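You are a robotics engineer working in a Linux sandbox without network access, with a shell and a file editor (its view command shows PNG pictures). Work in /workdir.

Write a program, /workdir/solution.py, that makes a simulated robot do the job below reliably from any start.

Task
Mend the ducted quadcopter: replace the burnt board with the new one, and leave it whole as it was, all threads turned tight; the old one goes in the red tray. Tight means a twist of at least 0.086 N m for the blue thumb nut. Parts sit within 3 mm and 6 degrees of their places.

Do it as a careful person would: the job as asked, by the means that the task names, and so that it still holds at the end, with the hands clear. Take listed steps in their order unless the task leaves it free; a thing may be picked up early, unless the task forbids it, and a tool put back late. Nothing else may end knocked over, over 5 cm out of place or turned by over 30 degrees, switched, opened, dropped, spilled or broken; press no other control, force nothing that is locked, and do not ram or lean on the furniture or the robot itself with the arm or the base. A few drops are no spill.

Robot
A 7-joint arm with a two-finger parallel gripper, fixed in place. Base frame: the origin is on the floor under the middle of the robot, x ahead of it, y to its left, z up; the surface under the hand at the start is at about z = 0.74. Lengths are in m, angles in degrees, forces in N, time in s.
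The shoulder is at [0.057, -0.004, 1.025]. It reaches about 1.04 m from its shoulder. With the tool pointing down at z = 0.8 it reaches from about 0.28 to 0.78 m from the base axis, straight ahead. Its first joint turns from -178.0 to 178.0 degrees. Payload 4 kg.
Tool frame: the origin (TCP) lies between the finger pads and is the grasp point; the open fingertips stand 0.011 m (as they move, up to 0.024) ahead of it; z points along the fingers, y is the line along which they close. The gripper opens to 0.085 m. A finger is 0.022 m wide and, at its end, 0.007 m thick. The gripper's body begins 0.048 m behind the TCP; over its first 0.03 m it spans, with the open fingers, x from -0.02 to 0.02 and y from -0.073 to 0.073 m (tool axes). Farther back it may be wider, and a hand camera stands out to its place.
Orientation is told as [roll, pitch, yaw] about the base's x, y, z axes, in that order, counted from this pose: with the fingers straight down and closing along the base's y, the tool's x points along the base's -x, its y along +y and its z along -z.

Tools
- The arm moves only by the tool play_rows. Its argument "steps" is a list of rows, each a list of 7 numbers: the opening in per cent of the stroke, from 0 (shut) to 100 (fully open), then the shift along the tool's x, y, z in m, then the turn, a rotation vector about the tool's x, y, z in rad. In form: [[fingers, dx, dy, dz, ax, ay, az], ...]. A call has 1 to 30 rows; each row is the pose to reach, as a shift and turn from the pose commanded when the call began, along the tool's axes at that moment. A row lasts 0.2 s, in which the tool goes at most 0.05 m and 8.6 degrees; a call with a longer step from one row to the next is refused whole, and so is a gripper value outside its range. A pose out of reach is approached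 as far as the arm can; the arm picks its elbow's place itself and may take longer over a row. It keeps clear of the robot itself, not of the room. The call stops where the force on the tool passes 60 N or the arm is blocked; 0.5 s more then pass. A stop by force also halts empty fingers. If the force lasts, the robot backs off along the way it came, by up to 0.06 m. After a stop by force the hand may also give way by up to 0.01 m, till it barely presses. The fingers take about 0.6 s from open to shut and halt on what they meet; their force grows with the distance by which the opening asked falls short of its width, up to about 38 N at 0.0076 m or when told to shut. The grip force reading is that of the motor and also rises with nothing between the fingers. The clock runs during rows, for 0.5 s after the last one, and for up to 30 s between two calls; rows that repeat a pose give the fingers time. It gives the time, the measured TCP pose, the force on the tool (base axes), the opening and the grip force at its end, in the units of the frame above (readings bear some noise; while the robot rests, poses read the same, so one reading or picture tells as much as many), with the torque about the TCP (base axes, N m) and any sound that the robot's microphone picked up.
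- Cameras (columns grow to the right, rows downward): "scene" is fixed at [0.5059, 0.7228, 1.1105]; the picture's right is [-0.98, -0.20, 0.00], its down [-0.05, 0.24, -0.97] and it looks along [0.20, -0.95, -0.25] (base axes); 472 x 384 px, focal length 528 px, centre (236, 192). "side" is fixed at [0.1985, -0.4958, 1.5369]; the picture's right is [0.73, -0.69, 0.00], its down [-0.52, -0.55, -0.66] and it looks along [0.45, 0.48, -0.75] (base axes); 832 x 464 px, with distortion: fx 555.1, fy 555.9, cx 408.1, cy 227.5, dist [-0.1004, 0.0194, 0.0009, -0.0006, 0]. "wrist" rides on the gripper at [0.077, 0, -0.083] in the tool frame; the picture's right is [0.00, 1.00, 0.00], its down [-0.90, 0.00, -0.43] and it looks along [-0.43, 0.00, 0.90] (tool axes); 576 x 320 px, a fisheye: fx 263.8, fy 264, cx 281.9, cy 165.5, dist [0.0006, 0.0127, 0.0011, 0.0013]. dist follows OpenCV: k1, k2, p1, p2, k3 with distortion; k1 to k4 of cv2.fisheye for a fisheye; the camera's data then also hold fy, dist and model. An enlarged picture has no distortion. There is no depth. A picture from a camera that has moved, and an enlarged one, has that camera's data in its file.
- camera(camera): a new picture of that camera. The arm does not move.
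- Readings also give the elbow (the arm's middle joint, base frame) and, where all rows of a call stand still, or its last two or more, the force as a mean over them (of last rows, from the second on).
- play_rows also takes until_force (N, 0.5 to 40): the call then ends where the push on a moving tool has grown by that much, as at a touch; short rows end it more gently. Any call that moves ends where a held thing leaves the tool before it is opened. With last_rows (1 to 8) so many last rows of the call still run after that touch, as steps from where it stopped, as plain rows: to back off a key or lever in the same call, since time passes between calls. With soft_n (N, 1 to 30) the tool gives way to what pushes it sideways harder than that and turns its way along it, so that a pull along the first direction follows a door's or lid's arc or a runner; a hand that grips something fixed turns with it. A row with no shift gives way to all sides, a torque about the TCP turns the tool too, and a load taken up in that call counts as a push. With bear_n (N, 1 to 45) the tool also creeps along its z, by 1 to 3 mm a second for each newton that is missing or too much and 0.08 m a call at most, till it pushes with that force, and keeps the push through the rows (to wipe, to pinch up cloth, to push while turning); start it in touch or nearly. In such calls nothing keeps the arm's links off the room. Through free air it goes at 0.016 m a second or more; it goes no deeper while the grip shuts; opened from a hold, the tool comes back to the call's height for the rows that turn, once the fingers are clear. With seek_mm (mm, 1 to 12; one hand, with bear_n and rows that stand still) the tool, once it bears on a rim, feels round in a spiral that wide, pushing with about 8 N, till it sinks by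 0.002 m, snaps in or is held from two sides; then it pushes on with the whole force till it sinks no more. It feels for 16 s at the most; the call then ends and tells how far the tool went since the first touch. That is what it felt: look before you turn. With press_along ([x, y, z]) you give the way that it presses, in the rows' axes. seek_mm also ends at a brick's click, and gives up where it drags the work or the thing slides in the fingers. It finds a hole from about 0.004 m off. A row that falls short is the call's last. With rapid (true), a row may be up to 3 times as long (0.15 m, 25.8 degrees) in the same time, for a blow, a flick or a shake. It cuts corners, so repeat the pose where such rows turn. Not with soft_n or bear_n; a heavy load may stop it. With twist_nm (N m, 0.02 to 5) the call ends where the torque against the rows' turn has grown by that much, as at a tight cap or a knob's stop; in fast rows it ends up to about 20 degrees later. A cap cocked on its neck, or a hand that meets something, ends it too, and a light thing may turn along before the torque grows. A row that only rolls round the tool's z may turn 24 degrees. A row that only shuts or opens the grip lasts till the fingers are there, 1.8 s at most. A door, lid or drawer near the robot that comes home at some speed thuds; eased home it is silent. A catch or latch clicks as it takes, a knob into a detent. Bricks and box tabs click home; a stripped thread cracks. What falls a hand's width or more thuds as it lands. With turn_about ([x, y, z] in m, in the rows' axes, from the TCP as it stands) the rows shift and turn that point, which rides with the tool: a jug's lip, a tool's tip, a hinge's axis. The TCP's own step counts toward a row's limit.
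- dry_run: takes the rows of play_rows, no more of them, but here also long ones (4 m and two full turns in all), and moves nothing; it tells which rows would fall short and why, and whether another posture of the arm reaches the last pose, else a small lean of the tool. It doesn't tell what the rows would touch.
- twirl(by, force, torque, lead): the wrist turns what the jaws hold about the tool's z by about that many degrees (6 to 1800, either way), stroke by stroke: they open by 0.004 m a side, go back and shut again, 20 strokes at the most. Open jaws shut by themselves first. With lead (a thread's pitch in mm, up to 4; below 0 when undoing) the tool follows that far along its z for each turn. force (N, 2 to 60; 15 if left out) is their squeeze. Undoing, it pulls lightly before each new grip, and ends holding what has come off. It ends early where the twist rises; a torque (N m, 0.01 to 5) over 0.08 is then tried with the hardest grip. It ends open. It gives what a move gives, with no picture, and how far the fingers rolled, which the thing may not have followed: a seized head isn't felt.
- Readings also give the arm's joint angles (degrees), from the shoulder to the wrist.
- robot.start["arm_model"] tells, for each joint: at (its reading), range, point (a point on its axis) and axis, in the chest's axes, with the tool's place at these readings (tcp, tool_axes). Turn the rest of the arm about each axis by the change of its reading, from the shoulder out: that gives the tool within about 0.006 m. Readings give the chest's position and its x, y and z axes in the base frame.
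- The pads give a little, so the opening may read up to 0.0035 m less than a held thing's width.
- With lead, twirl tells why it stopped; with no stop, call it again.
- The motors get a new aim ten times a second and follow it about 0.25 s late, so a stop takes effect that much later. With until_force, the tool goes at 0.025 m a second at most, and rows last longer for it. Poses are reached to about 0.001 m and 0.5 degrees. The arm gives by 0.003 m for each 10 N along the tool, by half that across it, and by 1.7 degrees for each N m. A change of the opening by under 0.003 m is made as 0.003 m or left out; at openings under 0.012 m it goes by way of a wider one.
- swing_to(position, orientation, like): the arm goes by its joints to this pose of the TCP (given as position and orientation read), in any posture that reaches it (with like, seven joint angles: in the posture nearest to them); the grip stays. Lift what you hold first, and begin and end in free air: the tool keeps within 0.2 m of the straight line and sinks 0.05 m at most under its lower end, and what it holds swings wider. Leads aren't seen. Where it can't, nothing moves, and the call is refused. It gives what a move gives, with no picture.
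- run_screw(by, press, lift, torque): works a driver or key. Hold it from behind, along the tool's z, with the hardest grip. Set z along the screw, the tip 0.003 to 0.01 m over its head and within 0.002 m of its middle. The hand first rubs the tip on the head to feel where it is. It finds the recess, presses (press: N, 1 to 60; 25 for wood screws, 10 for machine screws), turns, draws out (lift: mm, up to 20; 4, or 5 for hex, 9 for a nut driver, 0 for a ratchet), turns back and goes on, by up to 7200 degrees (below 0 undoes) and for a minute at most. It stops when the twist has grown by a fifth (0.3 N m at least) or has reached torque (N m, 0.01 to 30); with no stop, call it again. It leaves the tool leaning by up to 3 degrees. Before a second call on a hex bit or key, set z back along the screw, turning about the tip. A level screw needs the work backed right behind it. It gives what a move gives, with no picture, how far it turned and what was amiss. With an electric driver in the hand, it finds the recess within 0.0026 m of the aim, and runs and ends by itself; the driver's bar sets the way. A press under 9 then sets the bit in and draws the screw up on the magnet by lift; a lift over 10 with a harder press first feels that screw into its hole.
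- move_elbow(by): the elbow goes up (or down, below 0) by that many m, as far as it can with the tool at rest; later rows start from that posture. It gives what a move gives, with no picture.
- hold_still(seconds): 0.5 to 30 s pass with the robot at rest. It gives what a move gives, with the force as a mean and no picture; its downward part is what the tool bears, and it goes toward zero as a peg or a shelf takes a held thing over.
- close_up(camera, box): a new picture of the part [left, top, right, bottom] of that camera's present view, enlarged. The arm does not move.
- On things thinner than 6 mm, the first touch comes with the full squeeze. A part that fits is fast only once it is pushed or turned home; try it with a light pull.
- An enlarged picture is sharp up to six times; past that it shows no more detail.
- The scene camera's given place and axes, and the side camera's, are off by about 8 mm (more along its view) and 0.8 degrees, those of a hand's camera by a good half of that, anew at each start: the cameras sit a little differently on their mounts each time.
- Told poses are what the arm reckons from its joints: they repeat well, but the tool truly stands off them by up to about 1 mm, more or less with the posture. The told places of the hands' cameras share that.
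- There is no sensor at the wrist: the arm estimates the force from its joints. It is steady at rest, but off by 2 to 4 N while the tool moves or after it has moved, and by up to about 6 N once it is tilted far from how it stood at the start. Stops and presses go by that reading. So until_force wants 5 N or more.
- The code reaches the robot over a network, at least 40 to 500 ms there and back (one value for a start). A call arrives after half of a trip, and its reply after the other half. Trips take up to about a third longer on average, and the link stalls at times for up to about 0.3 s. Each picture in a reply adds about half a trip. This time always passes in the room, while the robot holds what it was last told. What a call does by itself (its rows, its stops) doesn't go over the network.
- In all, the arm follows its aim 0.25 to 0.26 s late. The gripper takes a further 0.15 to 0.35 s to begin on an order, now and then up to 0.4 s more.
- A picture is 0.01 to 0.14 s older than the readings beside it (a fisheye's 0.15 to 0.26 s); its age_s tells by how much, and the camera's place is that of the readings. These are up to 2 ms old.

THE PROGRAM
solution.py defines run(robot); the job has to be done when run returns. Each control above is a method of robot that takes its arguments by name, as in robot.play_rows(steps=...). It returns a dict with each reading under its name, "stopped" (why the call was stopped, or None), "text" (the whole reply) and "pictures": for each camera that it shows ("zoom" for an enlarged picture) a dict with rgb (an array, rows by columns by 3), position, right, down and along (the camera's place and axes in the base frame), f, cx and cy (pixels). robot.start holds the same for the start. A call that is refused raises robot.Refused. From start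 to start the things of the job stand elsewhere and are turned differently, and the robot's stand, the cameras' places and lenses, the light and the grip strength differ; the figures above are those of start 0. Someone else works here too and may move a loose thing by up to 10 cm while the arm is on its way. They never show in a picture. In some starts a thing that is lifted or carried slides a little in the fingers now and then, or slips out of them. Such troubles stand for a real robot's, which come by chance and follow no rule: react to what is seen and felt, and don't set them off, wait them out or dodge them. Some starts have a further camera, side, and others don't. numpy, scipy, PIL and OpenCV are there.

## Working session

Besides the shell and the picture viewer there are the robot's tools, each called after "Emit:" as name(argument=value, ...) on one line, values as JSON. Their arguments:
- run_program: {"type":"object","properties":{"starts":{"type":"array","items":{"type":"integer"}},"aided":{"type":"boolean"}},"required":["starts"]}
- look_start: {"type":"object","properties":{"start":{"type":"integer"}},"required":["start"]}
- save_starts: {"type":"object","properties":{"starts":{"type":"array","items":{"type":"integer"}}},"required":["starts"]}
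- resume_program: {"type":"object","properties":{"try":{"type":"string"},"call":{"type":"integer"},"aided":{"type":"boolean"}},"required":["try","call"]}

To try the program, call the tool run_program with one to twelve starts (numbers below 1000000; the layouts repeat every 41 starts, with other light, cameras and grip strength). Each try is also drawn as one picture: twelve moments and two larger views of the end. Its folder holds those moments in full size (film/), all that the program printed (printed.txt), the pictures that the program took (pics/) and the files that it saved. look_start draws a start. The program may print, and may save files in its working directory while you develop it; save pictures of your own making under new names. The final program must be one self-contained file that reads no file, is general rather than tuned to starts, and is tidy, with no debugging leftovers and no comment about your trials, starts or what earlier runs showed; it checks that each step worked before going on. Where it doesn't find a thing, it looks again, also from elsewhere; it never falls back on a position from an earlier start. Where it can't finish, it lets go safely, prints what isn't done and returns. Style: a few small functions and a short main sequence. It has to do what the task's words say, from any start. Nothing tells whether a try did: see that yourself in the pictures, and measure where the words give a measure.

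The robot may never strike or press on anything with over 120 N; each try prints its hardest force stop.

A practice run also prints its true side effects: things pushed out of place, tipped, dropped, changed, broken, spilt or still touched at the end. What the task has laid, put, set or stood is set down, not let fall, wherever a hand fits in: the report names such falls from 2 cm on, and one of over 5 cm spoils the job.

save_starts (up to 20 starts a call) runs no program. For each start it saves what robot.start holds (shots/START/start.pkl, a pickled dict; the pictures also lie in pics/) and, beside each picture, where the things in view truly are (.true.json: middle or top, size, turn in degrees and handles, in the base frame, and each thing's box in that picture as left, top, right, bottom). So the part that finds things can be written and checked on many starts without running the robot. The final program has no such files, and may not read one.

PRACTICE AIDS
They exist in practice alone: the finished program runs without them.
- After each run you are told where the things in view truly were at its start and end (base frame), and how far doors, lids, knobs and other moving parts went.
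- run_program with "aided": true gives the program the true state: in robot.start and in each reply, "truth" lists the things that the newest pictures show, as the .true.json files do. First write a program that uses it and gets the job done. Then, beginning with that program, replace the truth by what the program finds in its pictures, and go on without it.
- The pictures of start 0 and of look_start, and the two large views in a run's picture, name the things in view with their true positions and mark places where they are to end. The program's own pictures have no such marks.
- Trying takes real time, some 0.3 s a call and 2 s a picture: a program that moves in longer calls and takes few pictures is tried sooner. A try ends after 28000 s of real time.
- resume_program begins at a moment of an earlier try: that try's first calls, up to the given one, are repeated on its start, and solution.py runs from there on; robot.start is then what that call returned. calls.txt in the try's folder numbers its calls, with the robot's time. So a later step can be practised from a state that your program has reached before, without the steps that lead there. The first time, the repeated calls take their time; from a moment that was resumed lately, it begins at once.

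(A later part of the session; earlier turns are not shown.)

```bash
cd /workdir && sed -n 800,1130p solution.py
```

```text
    """Brings the open fingers round the part and takes its pose anew on the way.
    Stops short where it does not show, unless it is known to be hidden."""
    arm = job.arm
    job.travel(job.aloft(part.pose @ grasp))
    arm.grip(part.width + 8)
    for back in (29 + 3 * (part is job.canopy), 12):
        if not (see(arm, part) or hidden):
            return False
        arm.feel(part.pose @ grasp @ pose(z=back), 5)
    arm.feel(part.pose @ grasp)
    return True


def pinch(job, part, grasp):
    """Shuts the fingers on the part; tells whether they hold it."""
    arm = job.arm
    if gap(arm.hand, part.pose @ grasp)[0] > 3:
        return False
    if part.outline is NUT:
        pinch_crosswise(job, part, grasp)
    arm.grip(0)
    if abs(arm.width - part.width) < (5 if part.fallen else 2.5):
        arm.holding, part.held = True, inv(arm.hand) @ part.pose
    else:
        arm.grip(part.width + 12)
    return arm.holding


def pick_up(job, part, ways=None):
    shunned, hidden = [], False
    for _ in range(TRIES):
        unwind(job)
        grasp, before = choose_grasp(job, part, ways or grasps(part), shunned), part.pose
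        if not approach(job, part, grasp, hidden):
            locate(job, part)
            hidden = gap(before, part.pose)[0] < 4
            ways = ways if hidden else None
        elif pinch(job, part, grasp):
            lift(job, part)
            check_grip(job, part)
            return
        else:
            shunned, hidden = [*shunned, grasp], False
    raise Trouble(f'the {part.name} cannot be gripped')


def release(job, part):
    job.arm.grip(part.width + 8)
    part.pose, part.held = job.arm.hand @ part.held, None
    job.arm.move(job.aloft(job.arm.hand), 15)


def over(part, spot):
    """The hand's pose that stands the held part on a spot; the spot's heading is the hand's."""
    return spot @ pose(yaw=heading(part.held)) @ inv(part.held)


def carry(job, part, goal):
    """Takes the held part to over a goal: low, and past the open ducts by one of its gates."""
    def in_drone(hand):
        return inv(job.drone) @ hand @ part.held

    def low(hand):
        frame = in_drone(hand)
        underside = frame[2, 3] - part.radius * np.sin(np.radians(tilt(frame)))
        return raised(hand, np.interp(norm(frame[:2, 3]), *part.glide) - underside)

    inner, outer = sorted(map(in_drone, (job.arm.hand, goal)), key=lambda end: norm(end[:2, 3]))
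    job.arm.move(low(job.arm.hand))
    if norm(inner[:2, 3]) < 70 and norm(outer[:2, 3]) > 110:
        gate = min(part.gates, key=lambda gate: norm(gate - outer[:2, 3]))
        job.arm.move(low(job.drone @ pose(*gate - inner[:2, 3]) @ inner @ inv(part.held)), bend=low)
    job.arm.move(low(goal), bend=low)


def set_down(job, part, spot, early=5):
    """Lowers the part till it stands and lets go; keeps hold if it touches too early."""
    job.arm.feel(raised(over(part, spot), 12), 5)
    check_grip(job, part)
    job.arm.feel(raised(over(part, spot), -6), 1.5)
    if job.arm.hand[2, 3] - over(part, spot)[2, 3] > early:
        return False
    release(job, part)
    part.pose = level(raised(part.pose, spot[2, 3] - part.pose[2, 3]))
    return True


def free_spot(job, part, margin, blocked):
    """A place on bare table near the part's gate, beside the lane that leads there."""
    x, y = np.meshgrid(MAP, MAP, indexing='ij')
    along, aside, _ = placed(inv(job.drone), np.dstack([x, y, 0 * x])).transpose(2, 0, 1)
    taken = [(spot, part.radius + 30) for spot in blocked]
    taken += [(other.pose, other.radius + 15) for other in job.others(part)]
    room = np.min([CELL * cv2.distanceTransform(np.uint8(job.bare), cv2.DIST_L2, 5),
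                   outside_frame(along, aside),
                   *(np.hypot(x - at[0, 3], y - at[1, 3]) - size for at, size in taken)], axis=0)
    faults = part.radius + margin - room, 55 - abs(aside), abs(np.hypot(x, y) - 520) - 150
    best = np.argmin(np.hypot(along - part.gates[0][0], aside) + 20 * np.maximum(0, faults).sum(0))
    return pose(x.flat[best], y.flat[best], job.table)


def park(job, part, margin=25, across=False):
    """Stands the held part on the table, if need be across the arm, and looks how it lies."""
    roll = -heading(part.held) % 180 - 90 if across else -heading(part.held) / 2
    blocked = []
    for early in (5, 5, 60):
        spot = free_spot(job, part, margin, blocked)
        spot = spot @ pose(yaw=bearing(spot) + roll)
        carry(job, part, over(part, spot))
        if set_down(job, part, spot, early):
            return see(job.arm, part) or locate(job, part)
        blocked.append(spot)
    raise Trouble(f'there is no room for the {part.name}')


def tip_up(job, part):
    """Turns a fallen part toward upright: it is picked up with the hand leaning
    one way and let go with the hand leaning the other."""
    arm, tips = job.arm, pose(z=-fingertips(part.width))
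    upside_down = part.rest is part.rests[-1]
    park(job, part, 90, across=True)
    pick_up(job, part, [(0, -4 * upside_down, 30)])
    *_, lean, _ = numbers(inv(part.held))
    if lean < 25:
        return park(job, part)
    arm.move(arm.hand @ tips @ pose(pitch=-part.tip) @ inv(tips))
    arm.feel(raised(arm.hand, job.table + part.radius + 8 - (arm.hand @ tips)[2, 3]), 5)
    arm.feel(raised(arm.hand, -part.radius - 8), 1)
    part.lost = True
    release(job, part)
    job.travel(lookout(bearing(part.pose), 460))
    locate(job, part)


def in_tray(job, part):
    return (abs((inv(job.tray.pose) @ part.pose)[:3, 3]) < (40, 50, 9)).all()


def lay_in_tray(job, part):
    for _ in range(3):
        carry(job, part, over(part, job.tray.pose))
        if not see(job.arm, job.tray):
            locate(job, job.tray)
        elif set_down(job, part, raised(job.tray.pose, 3)):
            break
    if not (part.held is None and see(job.arm, part) and in_tray(job, part)):
        raise Trouble(f'the {part.name} is not in the tray')


# ---------------------------------------------------------------- taking apart and fitting

def insert(job, part, depth):
    """Lines the held part up with its place and lowers it to that height over it."""
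    arm = job.arm

    def goal(height):
        return raised(job.drone @ part.place @ inv(part.held), height)

    carry(job, part, goal(0))
    for _ in range(3):
        arm.move(goal(part.pins + 7), 8)
        if not (check_grip(job, part) and fittable(job, part, part.held)):
            break
        see_drone(job)
        arm.move(goal(part.pins + 2), 2)
        arm.feel(goal(depth - 2), 1)
        if arm.hand[2, 3] < goal(depth + 2)[2, 3]:
            return
    raise Trouble(f'the {part.name} does not go into its place')


def in_place(job, part, depth=0):
    """Looks whether the part sits in its place, or at most that far above it."""
    job.travel(job.aloft(job.drone @ part.place))
    see_drone(job)
    home = job.drone @ part.place
    part.pose = raised(home, depth)
    if not see(job.arm, part):
        locate(job, part)
        return False
    x, y, z, *angles = numbers(inv(home) @ part.pose)
    return np.hypot(x, y) < 2.2 and -2.5 < z < depth + 2.5 and norm(angles) < 4


def take_for_fitting(job, part):
    for _ in range(TRIES):
        pick_up(job, part)
        if fittable(job, part, part.held):
            return
        (tip_up if part.fallen else park)(job, part)
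    raise Trouble(f'the {part.name} cannot be held for fitting')


def fit_part(job, part, depth=0):
    take_for_fitting(job, part)
    insert(job, part, depth)
    release(job, part)
    if not in_place(job, part, depth):
        raise Trouble(f'the {part.name} does not sit in its place')


def on_stud(job):
    return gap(job.nut.pose, job.drone @ job.nut.place)[0] < 10


def grip_nut(job, depth=0):
    """Grips the nut on its stud."""
    arm, nut = job.arm, job.nut
    grasp = nut.place @ pose(z=depth + 3.7 + fingertips(nut.width))
    job.travel(job.aloft(job.drone @ grasp))
    arm.grip(nut.width + 10)
    arm.feel(job.drone @ grasp @ pose(z=16), 5)
    see_drone(job)
    arm.feel(job.drone @ grasp)
    arm.grip(0)
    if abs(arm.width - nut.width) > 2.5:
        arm.grip(nut.width + 10)
        job.travel(lookout(bearing(job.drone), 600))
        locate(job, nut)
        raise Trouble('the nut is not on its stud')


def turn_nut(job, way, sign, limits):
    """Twirls with one limit after the other, till the reply holds the sign that is waited for."""
    for limit in limits:
        job.arm.call('twirl', by=1440 * way, lead=PITCH * way, **limit)
        if sign in job.arm.stopped:
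            return
    raise Trouble('the nut does not follow its thread')


def remove_nut(job):
    arm, nut = job.arm, job.nut
    if on_stud(job):
        grip_nut(job)
        turn_nut(job, -1, 'come off', [dict(force=35)] * 5)
        arm.grip(0)
        arm.holding, nut.held = True, pose(z=-5.7 - fingertips(nut.width))
        arm.move(raised(arm.hand, 16), 3)
        check_grip(job, nut)
    else:
        pick_up(job, nut)
    park(job, nut)


def remove_canopy(job):
    pick_up(job, job.canopy)
    park(job, job.canopy)


def remove_old_board(job):
    if not in_tray(job, job.old):
        take_for_fitting(job, job.old)
        lay_in_tray(job, job.old)


def fit_new_board(job):
    fit_part(job, job.new)


def fit_canopy(job):
    fit_part(job, job.canopy)


def tighten_nut(job):
    arm, nut = job.arm, job.nut
    if not on_stud(job):
        fit_part(job, nut, 5.5)
    grip_nut(job, 5.5)
    for count in (4, 2):
        limits = [dict(force=25, torque=torque) for torque in [TIGHT] * count + [0.75 * TIGHT]]
        turn_nut(job, 1, 'torque asked for', limits)
    arm.grip(nut.width + 10)
    if not in_place(job, nut):
        remove_nut(job)
        raise Trouble('the nut did not run down to the canopy')


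def let_go(job):
    """Sets down whatever is held and lifts the hand clear."""
    arm = job.arm
    for part in job.parts:
        if part.held is not None and arm.holding:
            unwind(job)
            park(job, part)
        elif part.held is not None:
            part.pose, part.held, part.lost = arm.hand @ part.held, None, True
    arm.grip(min(85, arm.width + 8))
    unwind(job)
    arm.move(job.aloft(arm.hand))


def recover(job):
    let_go(job)
    for part in job.parts:
        if part.lost:
            locate(job, part)


def persist(job, step):
    """Does a step, and does it again after a mishap."""
    for attempt in range(TRIES):
        try:
            if attempt:
                recover(job)
            return step(job)
        except Trouble as trouble:
            print(f'{step.__name__}: {trouble}')
    raise Trouble('too many mishaps')


STEPS = [get_bearings, remove_nut, remove_canopy, remove_old_board,
         fit_new_board, fit_canopy, tighten_nut]


def run(robot):
    job, to_do = Job(robot), list(STEPS)
    with suppress(Trouble):
        while to_do:
            persist(job, to_do[0])
            to_do.pop(0)
    with suppress(Trouble):
        persist(job, let_go)
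        job.arm.move(raised(job.arm.hand, 80) if to_do else lookout(bearing(job.drone), 500))
    if to_do:
        print('Not done:', ', '.join(step.__name__ for step in to_do))
    else:
        print('The quadcopter is mended.')
```

```bash
cd /workdir && cat dev/build.py dev/hooks.py dev/show.py dev/digest.py dev/mont.py dev/ed.py; ls runs | tail -30
```

```text
"""python3 dev/build.py [clean] [last=STEP] [from=RUN_DIR:STEP] [save=0] [extra=FILE]"""
import sys, base64, zlib, pickle
a = dict(x.split('=', 1) if '=' in x else (x, 1) for x in sys.argv[1:])
src = open('/workdir/dev/core.py').read()
if 'clean' not in a:
    st = first = None
    if 'from' in a:
        d, first = a['from'].split(':'); raw = open(f'{d}/state_{first}.pkl', 'rb').read()
        st = base64.b64encode(zlib.compress(raw)).decode(); print('resume at call', pickle.loads(raw)['calls'])
    src += f"\nSAVE = {a.get('save', 1)}\nSTATE = {st!r}\nFIRST = {first!r}\nLAST = {a.get('last')!r}\n" + open('/workdir/dev/hooks.py').read()
    if 'extra' in a: src += open(a['extra']).read().replace('DROP_LIST', a.get('drops', '[]'))
open('/workdir/solution.py', 'w').write(src); compile(src, 'solution.py', 'exec')


# ================= development hooks =================
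import pickle as _pk, time as _tm, traceback as _tb
from PIL import Image as _Im
_LOG = open('log.txt', 'w', buffering=1); _print = print
def print(*a, **k):
    k.pop('file', None); _print(*a, file=_LOG, **k)
    if a and isinstance(a[0], str) and not a[0].startswith((' ', '=')): _print(f"[#{_S['calls']}]", *a)
np.set_printoptions(precision=2, suppress=True, linewidth=170)
_S = dict(n=0, calls=0, truth=None, job=None, views=[], clock=0)
def _rel(T):
    j = _S['job']
    return numbers(T if j is None or j.drone is None else inv(j.drone) @ T)
class _Proxy:
    def __init__(s, r): s.r = r; s.start = r.start; s.Refused = r.Refused
    def __getattr__(s, name):
        def f(**k):
            r = getattr(s.r, name)(**k); _S['calls'] += 1
            if r.get('truth'): _S['truth'] = r['truth']
            if 'position' in r:
                H = pose(*1000 * np.array(r['position']), *r['orientation']) @ pose(yaw=180)
                ex = {a: b for a, b in k.items() if a not in ('steps', 'position', 'orientation', 'like')}
                if 'steps' in k: ex['n'] = len(k['steps']); ex['g'] = round(k['steps'][0][0] * .85)
                print(f"  #{_S['calls']} t{r['clock']:.0f} {name} {ex} -> {_rel(H)} F{r['force']} w{r['grip_width']*1000:.1f} g{r['gripper_force']:.0f} j{[round(a) for a in r['joint angles']]}")
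                known = ('clock','position','orientation','force','wrist_torque','grip_width','gripper_force','joint','elbow','chest','mean force')
                for l in r['text'].split('\n'):
                    if l and not l.startswith(known): print('      >', l[:200])
            else:
                _S['n'] = _S['calls']
            return r
        return f
_View_init = View.__init__
def _vi(s, picture, hand, mount):
    _View_init(s, picture, hand, mount); s.n = _S['n']
    if SAVE: _pk.dump(dict(picture={k: v for k, v in picture.items() if k != 'rgb'}, jpg=cv2.imencode('.png', picture['rgb'])[1], hand=hand, mount=mount, truth=_S['truth'], drone=None if _S['job'] is None else _S['job'].drone), open(f'v{s.n:03d}.pkl', 'wb'))
View.__init__ = _vi
_fit = fit
def fit(view, shape, guess, *a):
    T, q = _fit(view, shape, guess, *a)
    found, misses = view.edges(shape, T, 0.6); m = misses(T)
    print(f"    fit v{view.n} n{len(shape.points)} q{q:.2f} {[round(float(found[shape.groups==g].mean()),2) for g in sorted(set(shape.groups))]} res{np.median(abs(m)) if len(m) else 0:.3f} at {_rel(T)} moved {numbers(inv(guess) @ T)}")
    if SAVE and q >= getattr(view, 'best', 0):
        view.best = q; im = view.lens['rgb'].copy()
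        for p, o in zip(view.pixels(shape.silhouette(T, view.camera[:3, 3])[0]), found):
            if abs(p).max() < 5000: cv2.circle(im, (int(round(p[0])), int(round(p[1]))), 1, (0, 255, 0) if o else (255, 0, 255), -1)
        _Im.fromarray(im).save(f'o{view.n:03d}.jpg', quality=88)
    return T, q
_recognise = recognise
def recognise(view, part, *a, **k):
    ok = _recognise(view, part, *a, **k)
    t = [t for t in _S['truth'] or [] if t['name'].endswith(part.name)]
    print(f"   {part.name} {'seen' if ok else 'NOT seen'} rest{part.fallen}", numbers(part.pose) if ok else '', {k: t[0].get(k) for k in ('centre', 'top', 'yaw', 'tilt', 'foot_top_z') if k in t[0]} if t else '')
    return ok
_check_grip = check_grip
def check_grip(job, part):
    b = part.held; ok = _check_grip(job, part); print('   held', numbers(part.held), 'was', numbers(b), '' if ok else 'NOT seen'); return ok
_calibrate = calibrate
def calibrate(job):
    m = job.arm.mount; _calibrate(job); print('   mount change', numbers(inv(m) @ job.arm.mount), 'drone', numbers(job.drone))
_choose = choose_grasp
def choose_grasp(job, part, ways, sh):
    g = _choose(job, part, ways, sh); h = part.pose @ g
    print('   grasp', part.name, numbers(g), 'clear %.1f reach %.1f twist %.0f' % (clearance(job, part, placed(h, hand_points(part.width + 8))), spare_reach(job.aloft(h)), twist(h)))
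    return g
_Job_init = Job.__init__
def _ji(s, robot):
    _Job_init(s, robot); _S['job'] = s
    if STATE:
        import base64, zlib
        st = _pk.loads(zlib.decompress(base64.b64decode(STATE))); s.arm.mount = st['mount']; s.drone = st['drone']; s.bare = st['bare']; s.arm.opening = st['opening']; _S['calls'] = st['calls']
        for k, v in st['parts'].items(): getattr(s, k).pose = v
        s.arm.lens = dict(st['lens'], rgb=np.zeros((320, 576, 3), np.uint8))
Job.__init__ = _ji
_persist = persist
def persist(job, step):
    print('=====', step.__name__, 'after call', _S['calls'], 'cpu %.0f' % _tm.process_time())
    _pk.dump(dict(mount=job.arm.mount, drone=job.drone, bare=job.bare, opening=job.arm.opening, calls=_S['calls'], lens={k: v for k, v in job.arm.lens.items() if k != 'rgb'},
                  parts={k: getattr(job, k).pose for k in ('old', 'new', 'canopy', 'nut', 'tray')}), open(f'state_{step.__name__}.pkl', 'wb'))
    return _persist(job, step)
_run = run
def run(robot):
    names = [s.__name__ for s in STEPS]
    STEPS[:] = STEPS[names.index(FIRST) if FIRST else 0: names.index(LAST) + 1 if LAST else None]
    p = _Proxy(robot)
    if STATE and 'wrist' not in robot.start.get('pictures', {}):
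        p.start = dict(robot.start, pictures=dict(wrist=dict(position=[0, 0, 0], right=[1, 0, 0], down=[0, 1, 0], along=[0, 0, 1])))
    try: _run(p)
    except Exception: print(_tb.format_exc())
import sys,re
d,a,b=sys.argv[1],int(sys.argv[2]),int(sys.argv[3]); keep=sys.argv[4] if len(sys.argv)>4 else 'msgh'
n=0
for l in open(f'/workdir/runs/{d}/log.txt'):
    m=re.match(r'  #(\d+)',l)
    if m: n=int(m[1])
    if not a<=n<=b: continue
    kind='m' if m or l.startswith('      >') else 'f' if l.startswith('    fit') else 'h' if l.startswith('   held') else 'g' if l.startswith('   grasp') else 's' if l.startswith('   ') else 't'
    if kind in keep+'t':
        l=re.sub(r'(\.\d)\d',r'\1',l); l=re.sub(r' +',' ',l).replace('play_rows ','').replace("'until_force': 7, ",'U ').replace("'",'').replace('[ ','[').replace(' ]',']')
        l=re.sub(r'\{centre.*?(yaw.*?tilt: \d+).*',r'\1',l); l=re.sub(r' F\[.*?\]','',l)
        print((f'{n}' if kind in 'sgh' and 'm' not in keep else '')+l.rstrip()[:130])
import sys,re,glob,numpy as np
def nums(s): return np.array([float(x) for x in re.findall(r'-?\d+\.?\d*',s)])
for d in sorted(glob.glob(f'/workdir/runs/{sys.argv[1]}_*'),key=lambda d:int(d.split('start')[-1])):
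    out=[];step='';call='';ns=0
    for l in open(d+'/log.txt'):
        if l.startswith('====='): step=l.split()[1]
        elif l.startswith('  #'): call=l.split()[0]; last=l
        elif l.startswith('   held'):
            a,b=map(nums,l.split('was')); e=a-b; e[3:]=(e[3:]+180)%360-180
            if abs(e).max()>float(sys.argv[2] if len(sys.argv)>2 else 1.3): out.append(f'{step} {call} held change {np.round(e,1)}')
        elif 'NOT seen' in l: ns+=1
        elif 'left the tool' in l or 'out of reach' in l or 'blocked' in l: out.append(f'{step} {last[:110].strip()} {l.strip()[:60]}')
        elif not l.startswith(' ') and 'mended' not in l: out.append(f'{call} '+l.strip()[:150])
    print(d.split('/')[-1],'notseen',ns); print(''.join('    '+o+'\n' for o in out[:14]),end='')
import sys, numpy as np
from PIL import Image, ImageDraw
def mont(files, out, cols=3, size=576):
    ims=[]
    for f in files:
        im=Image.open(f).convert('RGB'); s=size/max(im.size); im=im.resize((int(im.size[0]*s),int(im.size[1]*s)),Image.LANCZOS)
        ImageDraw.Draw(im).text((4,4),'/'.join(f.split('/')[-3:]).replace('/pics',''),fill=(0,255,0)); ims.append(im)
    h=max(i.size[1] for i in ims); rows=(len(ims)+cols-1)//cols
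    g=Image.new('RGB',(cols*size,rows*h))
    for k,i in enumerate(ims): g.paste(i,((k%cols)*size,(k//cols)*h))
    g.save(out)
if __name__=='__main__':
    mont(sys.argv[4:], sys.argv[1], int(sys.argv[2]), int(sys.argv[3]))
class Ed:
    def __init__(s,f='/workdir/dev/core.py'): s.f=f; s.s=open(f).read()
    def rep(s,a,b,n=1):
        assert s.s.count(a)==n,(s.s.count(a),a); s.s=s.s.replace(a,b)
    def cut(s,start,end,new):
        i=s.s.index(start); j=s.s.index(end,i) if end else len(s.s); s.s=s.s[:i]+new+s.s[j:]
    def save(s): compile(s.s,s.f,'exec'); open(s.f,'w').write(s.s)
032_start61
032_start68
032_start69
032_start70
032_start92
033_start100
033_start101
033_start103
033_start104
033_start105
033_start106
033_start107
033_start108
033_start109
033_start110
033_start111
033_start99
034_start102
034_start94
035_start30
035_start31
035_start32
035_start33
035_start34
035_start35
035_start36
035_start37
035_start38
035_start39
035_start40
```

```bash
cd /workdir && python3 dev/build.py && cat runs/035_start32/printed.txt runs/035_start33/printed.txt runs/035_start37/printed.txt runs/035_start38/printed.txt; ls runs/035_start32
```

```text
remove_old_board: the burnt board is not in the tray
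The quadcopter is mended.
fit_canopy: the canopy does not go into its place
The quadcopter is mended.
fit_canopy: the part slipped out of the fingers
tighten_nut: the nut does not go into its place
The quadcopter is mended.
remove_canopy: the part slipped out of the fingers
fit_canopy: the canopy does not go into its place
fit_canopy: the canopy does not go into its place
fit_canopy: the part slipped out of the fingers
The quadcopter is mended.
calls.txt
film
film.png
pics
printed.txt
solution.py
```

Emit:
run_program(starts=[32,33,37,38], aided=true)

```text
start 32: the program ran to its end; ended at 685 s after 187 calls; force stops 0; side effects: none; picture: runs/036_start32/film.png
truly, at the start (base frame, m): new board middle [0.748, 0.155, 0.744], turned 127.0 degrees; orange canopy middle [0.713, -0.015, 0.802], turned -90.0 degrees; blue thumb nut middle [0.772, -0.015, 0.797], turned -90.0 degrees; red tray top [0.67, -0.265, 0.743], turned -90.0 degrees
truly, at the end (base frame, m): new board middle [0.71, -0.014, 0.791], turned -90.0 degrees; orange canopy middle [0.712, -0.015, 0.802], turned -90.0 degrees; blue thumb nut middle [0.772, -0.015, 0.797], turned -110.0 degrees; burnt board middle [0.669, -0.264, 0.748], turned -90.0 degrees; red tray top [0.67, -0.265, 0.743], turned -90.0 degrees; antistatic pad middle [0.66, 0.205, 0.744], turned -90.0 degrees; red tray middle [0.67, -0.265, 0.752], turned -90.0 degrees
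[#187] The quadcopter is mended.

start 33: the program ran to its end; ended at 640 s after 170 calls; force stops 0; side effects: none; picture: runs/036_start33/film.png
truly, at the start (base frame, m): new board middle [0.685, 0.167, 0.75], turned 174.0 degrees; orange canopy middle [0.663, 0.035, 0.802], turned -90.0 degrees; blue thumb nut middle [0.722, 0.035, 0.797], turned -90.0 degrees; red tray top [0.62, -0.215, 0.743], turned -90.0 degrees; antistatic pad middle [0.64, 0.181, 0.744], turned -107.0 degrees
truly, at the end (base frame, m): new board middle [0.661, 0.034, 0.791], turned -90.0 degrees; orange canopy middle [0.663, 0.036, 0.802], turned -90.0 degrees; blue thumb nut middle [0.722, 0.035, 0.797], turned -106.0 degrees; burnt board middle [0.62, -0.214, 0.748], turned -90.0 degrees; red tray top [0.62, -0.215, 0.743], turned -90.0 degrees; antistatic pad middle [0.64, 0.181, 0.744], turned -107.0 degrees; red tray middle [0.62, -0.215, 0.752], turned -90.0 degrees
[#170] The quadcopter is mended.

start 37: the program ran to its end; ended at 1636 s after 1439 calls; force stops 0; side effects: rp nut is still touched; picture: runs/036_start37/film.png
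truly, at the start (base frame, m): new board middle [0.489, 0.072, 0.744], turned 87.0 degrees; orange canopy middle [0.613, 0.035, 0.802], turned -90.0 degrees; blue thumb nut middle [0.672, 0.035, 0.797], turned -90.0 degrees; red tray top [0.57, -0.215, 0.743], turned -90.0 degrees; antistatic pad middle [0.56, 0.255, 0.744], turned -90.0 degrees
truly, at the end (base frame, m): new board middle [0.489, 0.072, 0.744], turned 87.0 degrees; orange canopy middle [0.614, 0.035, 0.802], turned -90.0 degrees; blue thumb nut middle [0.466, -0.023, 0.802], turned 87.0 degrees; red tray top [0.57, -0.215, 0.743], turned -90.0 degrees; red tray middle [0.57, -0.215, 0.752], turned -90.0 degrees; antistatic pad middle [0.56, 0.255, 0.744], turned -90.0 degrees; leaflet middle [0.845, 0.031, 0.873], turned -92.0 degrees
[#39] remove_nut: the part slipped out of the fingers
[#478] remove_nut: the nut cannot be gripped
[#820] remove_nut: the nut cannot be gripped
[#1077] remove_nut: the nut cannot be gripped
[#1357] remove_nut: the nut cannot be gripped
[#1371] remove_nut: the arm fell short of its goal
[#1376] remove_nut: the arm fell short of its goal
[#1382] remove_nut: the arm fell short of its goal
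[#1388] let_go: the arm fell short of its goal
[#1394] let_go: the arm fell short of its goal
[#1400] let_go: the arm fell short of its goal
[#1406] let_go: the arm fell short of its goal
[#1412] let_go: the arm fell short of its goal
[#1418] let_go: the arm fell short of its goal
[#1423] let_go: the arm fell short of its goal
[#1429] let_go: the arm fell short of its goal
[#1429] Not done: remove_nut, remove_canopy, remove_old_board, fit_new_board, fit_canopy, tighten_nut

start 38: the program ran to its end; ended at 693 s after 206 calls; force stops 0; side effects: none; picture: runs/036_start38/film.png
truly, at the start (base frame, m): new board middle [0.652, 0.205, 0.744], turned 144.0 degrees; orange canopy middle [0.663, 0.085, 0.802], turned -90.0 degrees; blue thumb nut middle [0.722, 0.085, 0.797], turned -90.0 degrees; red tray top [0.62, -0.165, 0.743], turned -90.0 degrees; red tray middle [0.62, -0.165, 0.752], turned -90.0 degrees
truly, at the end (base frame, m): new board middle [0.66, 0.085, 0.791], turned -90.0 degrees; orange canopy middle [0.663, 0.086, 0.802], turned -90.0 degrees; blue thumb nut middle [0.722, 0.085, 0.797], turned -120.0 degrees; burnt board middle [0.62, -0.165, 0.748], turned -90.0 degrees; red tray top [0.62, -0.165, 0.743], turned -90.0 degrees; red tray middle [0.62, -0.165, 0.752], turned -90.0 degrees; antistatic pad middle [0.61, 0.305, 0.744], turned -90.0 degrees; leaflet middle [0.888, 0.139, 0.873], turned -91.0 degrees
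[#119] fit_new_board: the part slipped out of the fingers
[#206] The quadcopter is mended.
```

```bash
cd /workdir && python3 dev/build.py clean && cmp solution.py dev/core.py && echo clean && python3 dev/show.py 036_start37 24 75 msgh
```

```text
clean
 #25 t41 {n: 6, g: 85} -> [-160.2 -8.1 254.1 0.1 -15. 3.3] w85.2 g0 j[2, 2, -2, 108, 0, 55, -1]
===== remove_nut after call 26 cpu 3
 #27 t45 {n: 10, g: 85} -> [62.4 -2.4 68.9 -0.3 -0.1 -0.4] w85.2 g0 j[3, 50, 0, 64, 0, 66, -4]
 #28 t46 {n: 1, g: 85} -> [61.8 -0.1 67.9 0.1 0.2 0.0] w85.2 g0 j[3, 51, 0, 63, 0, 66, -3]
 #29 t48 {n: 4, g: 27} -> [62.1 0.2 67.8 0.1 0.3 0.0] w27.6 g0 j[3, 51, 0, 63, 0, 66, -3]
 #30 t49 {U n: 5, g: 27} -> [62.1 0.2 46.6 0.1 -0.4 0.0] w27.6 g0 j[3, 52, 0, 66, 0, 62, -3]
 #32 t52 {U n: 8, g: 27} -> [62.0 0.0 31.4 0.1 0.1 0.0] w27.6 g0 j[3, 53, 0, 66, 0, 61, -3]
 #33 t55 {n: 4, g: 0} -> [61.9 -0.1 31.4 0.1 0.1 0.0] w18.0 g39 j[3, 53, 0, 66, 0, 61, -3]
 #34 t130 twirl {by: -1440, lead: -0.8, force: 35} -> [62.2 -0.2 35.5 0.2 0.7 -170.3] w28.1 g0 j[-14, 59, -41, 65, 38, 67, 164]
 > fingers rolled: -910.0
 > strokes: 6
 #35 t200 twirl {by: -1440, lead: -0.8, force: 35} -> [62.3 -0.4 40.6 -0.3 0.6 -170.1] w27.6 g0 j[-15, 59, -41, 65, 37, 68, 165]
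 > fingers rolled: -720.0
 > strokes: 5
 #36 t267 twirl {by: -1440, lead: -0.8, force: 35} -> [61.4 -0.3 49. -0.8 0.4 -170.9] w16.3 g39 j[-15, 58, -41, 64, 36, 69, 165]
 > fingers rolled: -720.0
 > strokes: 5
 > stopped: it has come off its thread and is still held
 #37 t268 {n: 4, g: 0} -> [61.4 -0.3 48.8 -0.8 0.4 -170.9] w16.3 g38 j[-15, 58, -41, 64, 36, 69, 165]
 #38 t273 {n: 22, g: 0} -> [62.1 -0.3 56.1 -0.7 0.5 27.4] w16.3 g39 j[2, 52, -4, 64, 4, 65, 22]
 #39 t275 {n: 22, g: 0} -> [61.9 -0.4 58. -0.6 0.6 -14.6] w0.0 g32 j[6, 52, 6, 63, -5, 66, -15]
 > stopped in row 6: the held thing left the tool; the commanded pose is now the measured one
remove_nut: the part slipped out of the fingers
 #40 t276 {n: 4, g: 8} -> [61.6 -0.3 57.8 -0.6 0.6 -14.5] w7.9 g0 j[6, 52, 6, 63, -5, 66, -15]
 #41 t277 {n: 1, g: 8} -> [61.5 -0.1 68.4 -0.6 0.6 -14.5] w7.9 g0 j[6, 51, 6, 63, -4, 67, -15]
 nut NOT seen rest0 yaw: -172.0, tilt: 72
 nut NOT seen rest0 yaw: -172.0, tilt: 72
 nut NOT seen rest0 yaw: -172.0, tilt: 72
 nut NOT seen rest0 yaw: -172.0, tilt: 72
 nut NOT seen rest0 yaw: -172.0, tilt: 72
 #48 t284 {n: 7, g: 8} -> [-10.0 -0.7 253.8 0. -15.3 3.1] w7.9 g0 j[5, 21, 2, 83, -1, 60, 0]
 nut NOT seen rest0 yaw: -172.0, tilt: 72
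 nut NOT seen rest0 yaw: -172.0, tilt: 72
 nut NOT seen rest0 yaw: -172.0, tilt: 72
 nut NOT seen rest0 yaw: -172.0, tilt: 72
 nut NOT seen rest0 yaw: -172.0, tilt: 72
 nut NOT seen rest0 yaw: -172.0, tilt: 72
 #56 t291 {n: 4, g: 8} -> [-129.4 -7.4 255.6 0. -14.7 3.1] w7.9 g0 j[5, 6, 1, 103, 0, 56, 0]
 nut NOT seen rest0 yaw: -172.0, tilt: 72
 nut NOT seen rest0 yaw: -172.0, tilt: 72
 nut NOT seen rest0 yaw: -172.0, tilt: 72
 nut NOT seen rest0 yaw: -172.0, tilt: 72
 nut NOT seen rest0 yaw: -172.0, tilt: 72
 nut NOT seen rest0 yaw: -172.0, tilt: 72
 nut NOT seen rest0 yaw: -172.0, tilt: 72
 nut NOT seen rest0 yaw: -172.0, tilt: 72
 nut NOT seen rest0 yaw: -172.0, tilt: 72
 #67 t302 {n: 8, g: 8} -> [-58.8 202.6 254.2 0.2 -15.1 23.5] w7.9 g0 j[21, 23, -8, 81, 4, 61, -6]
 nut NOT seen rest0 yaw: -172.0, tilt: 72
 nut NOT seen rest0 yaw: -172.0, tilt: 72
 nut NOT seen rest0 yaw: -172.0, tilt: 72
 nut NOT seen rest0 yaw: -172.0, tilt: 72
 nut NOT seen rest0 yaw: -172.0, tilt: 72
 nut NOT seen rest0 yaw: -172.0, tilt: 72
 nut NOT seen rest0 yaw: -172.0, tilt: 72
 nut NOT seen rest0 yaw: -172.0, tilt: 72
 nut NOT seen rest0 yaw: -172.0, tilt: 72
 nut NOT seen rest0 yaw: -172.0, tilt: 72
 nut NOT seen rest0 yaw: -172.0, tilt: 72
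```

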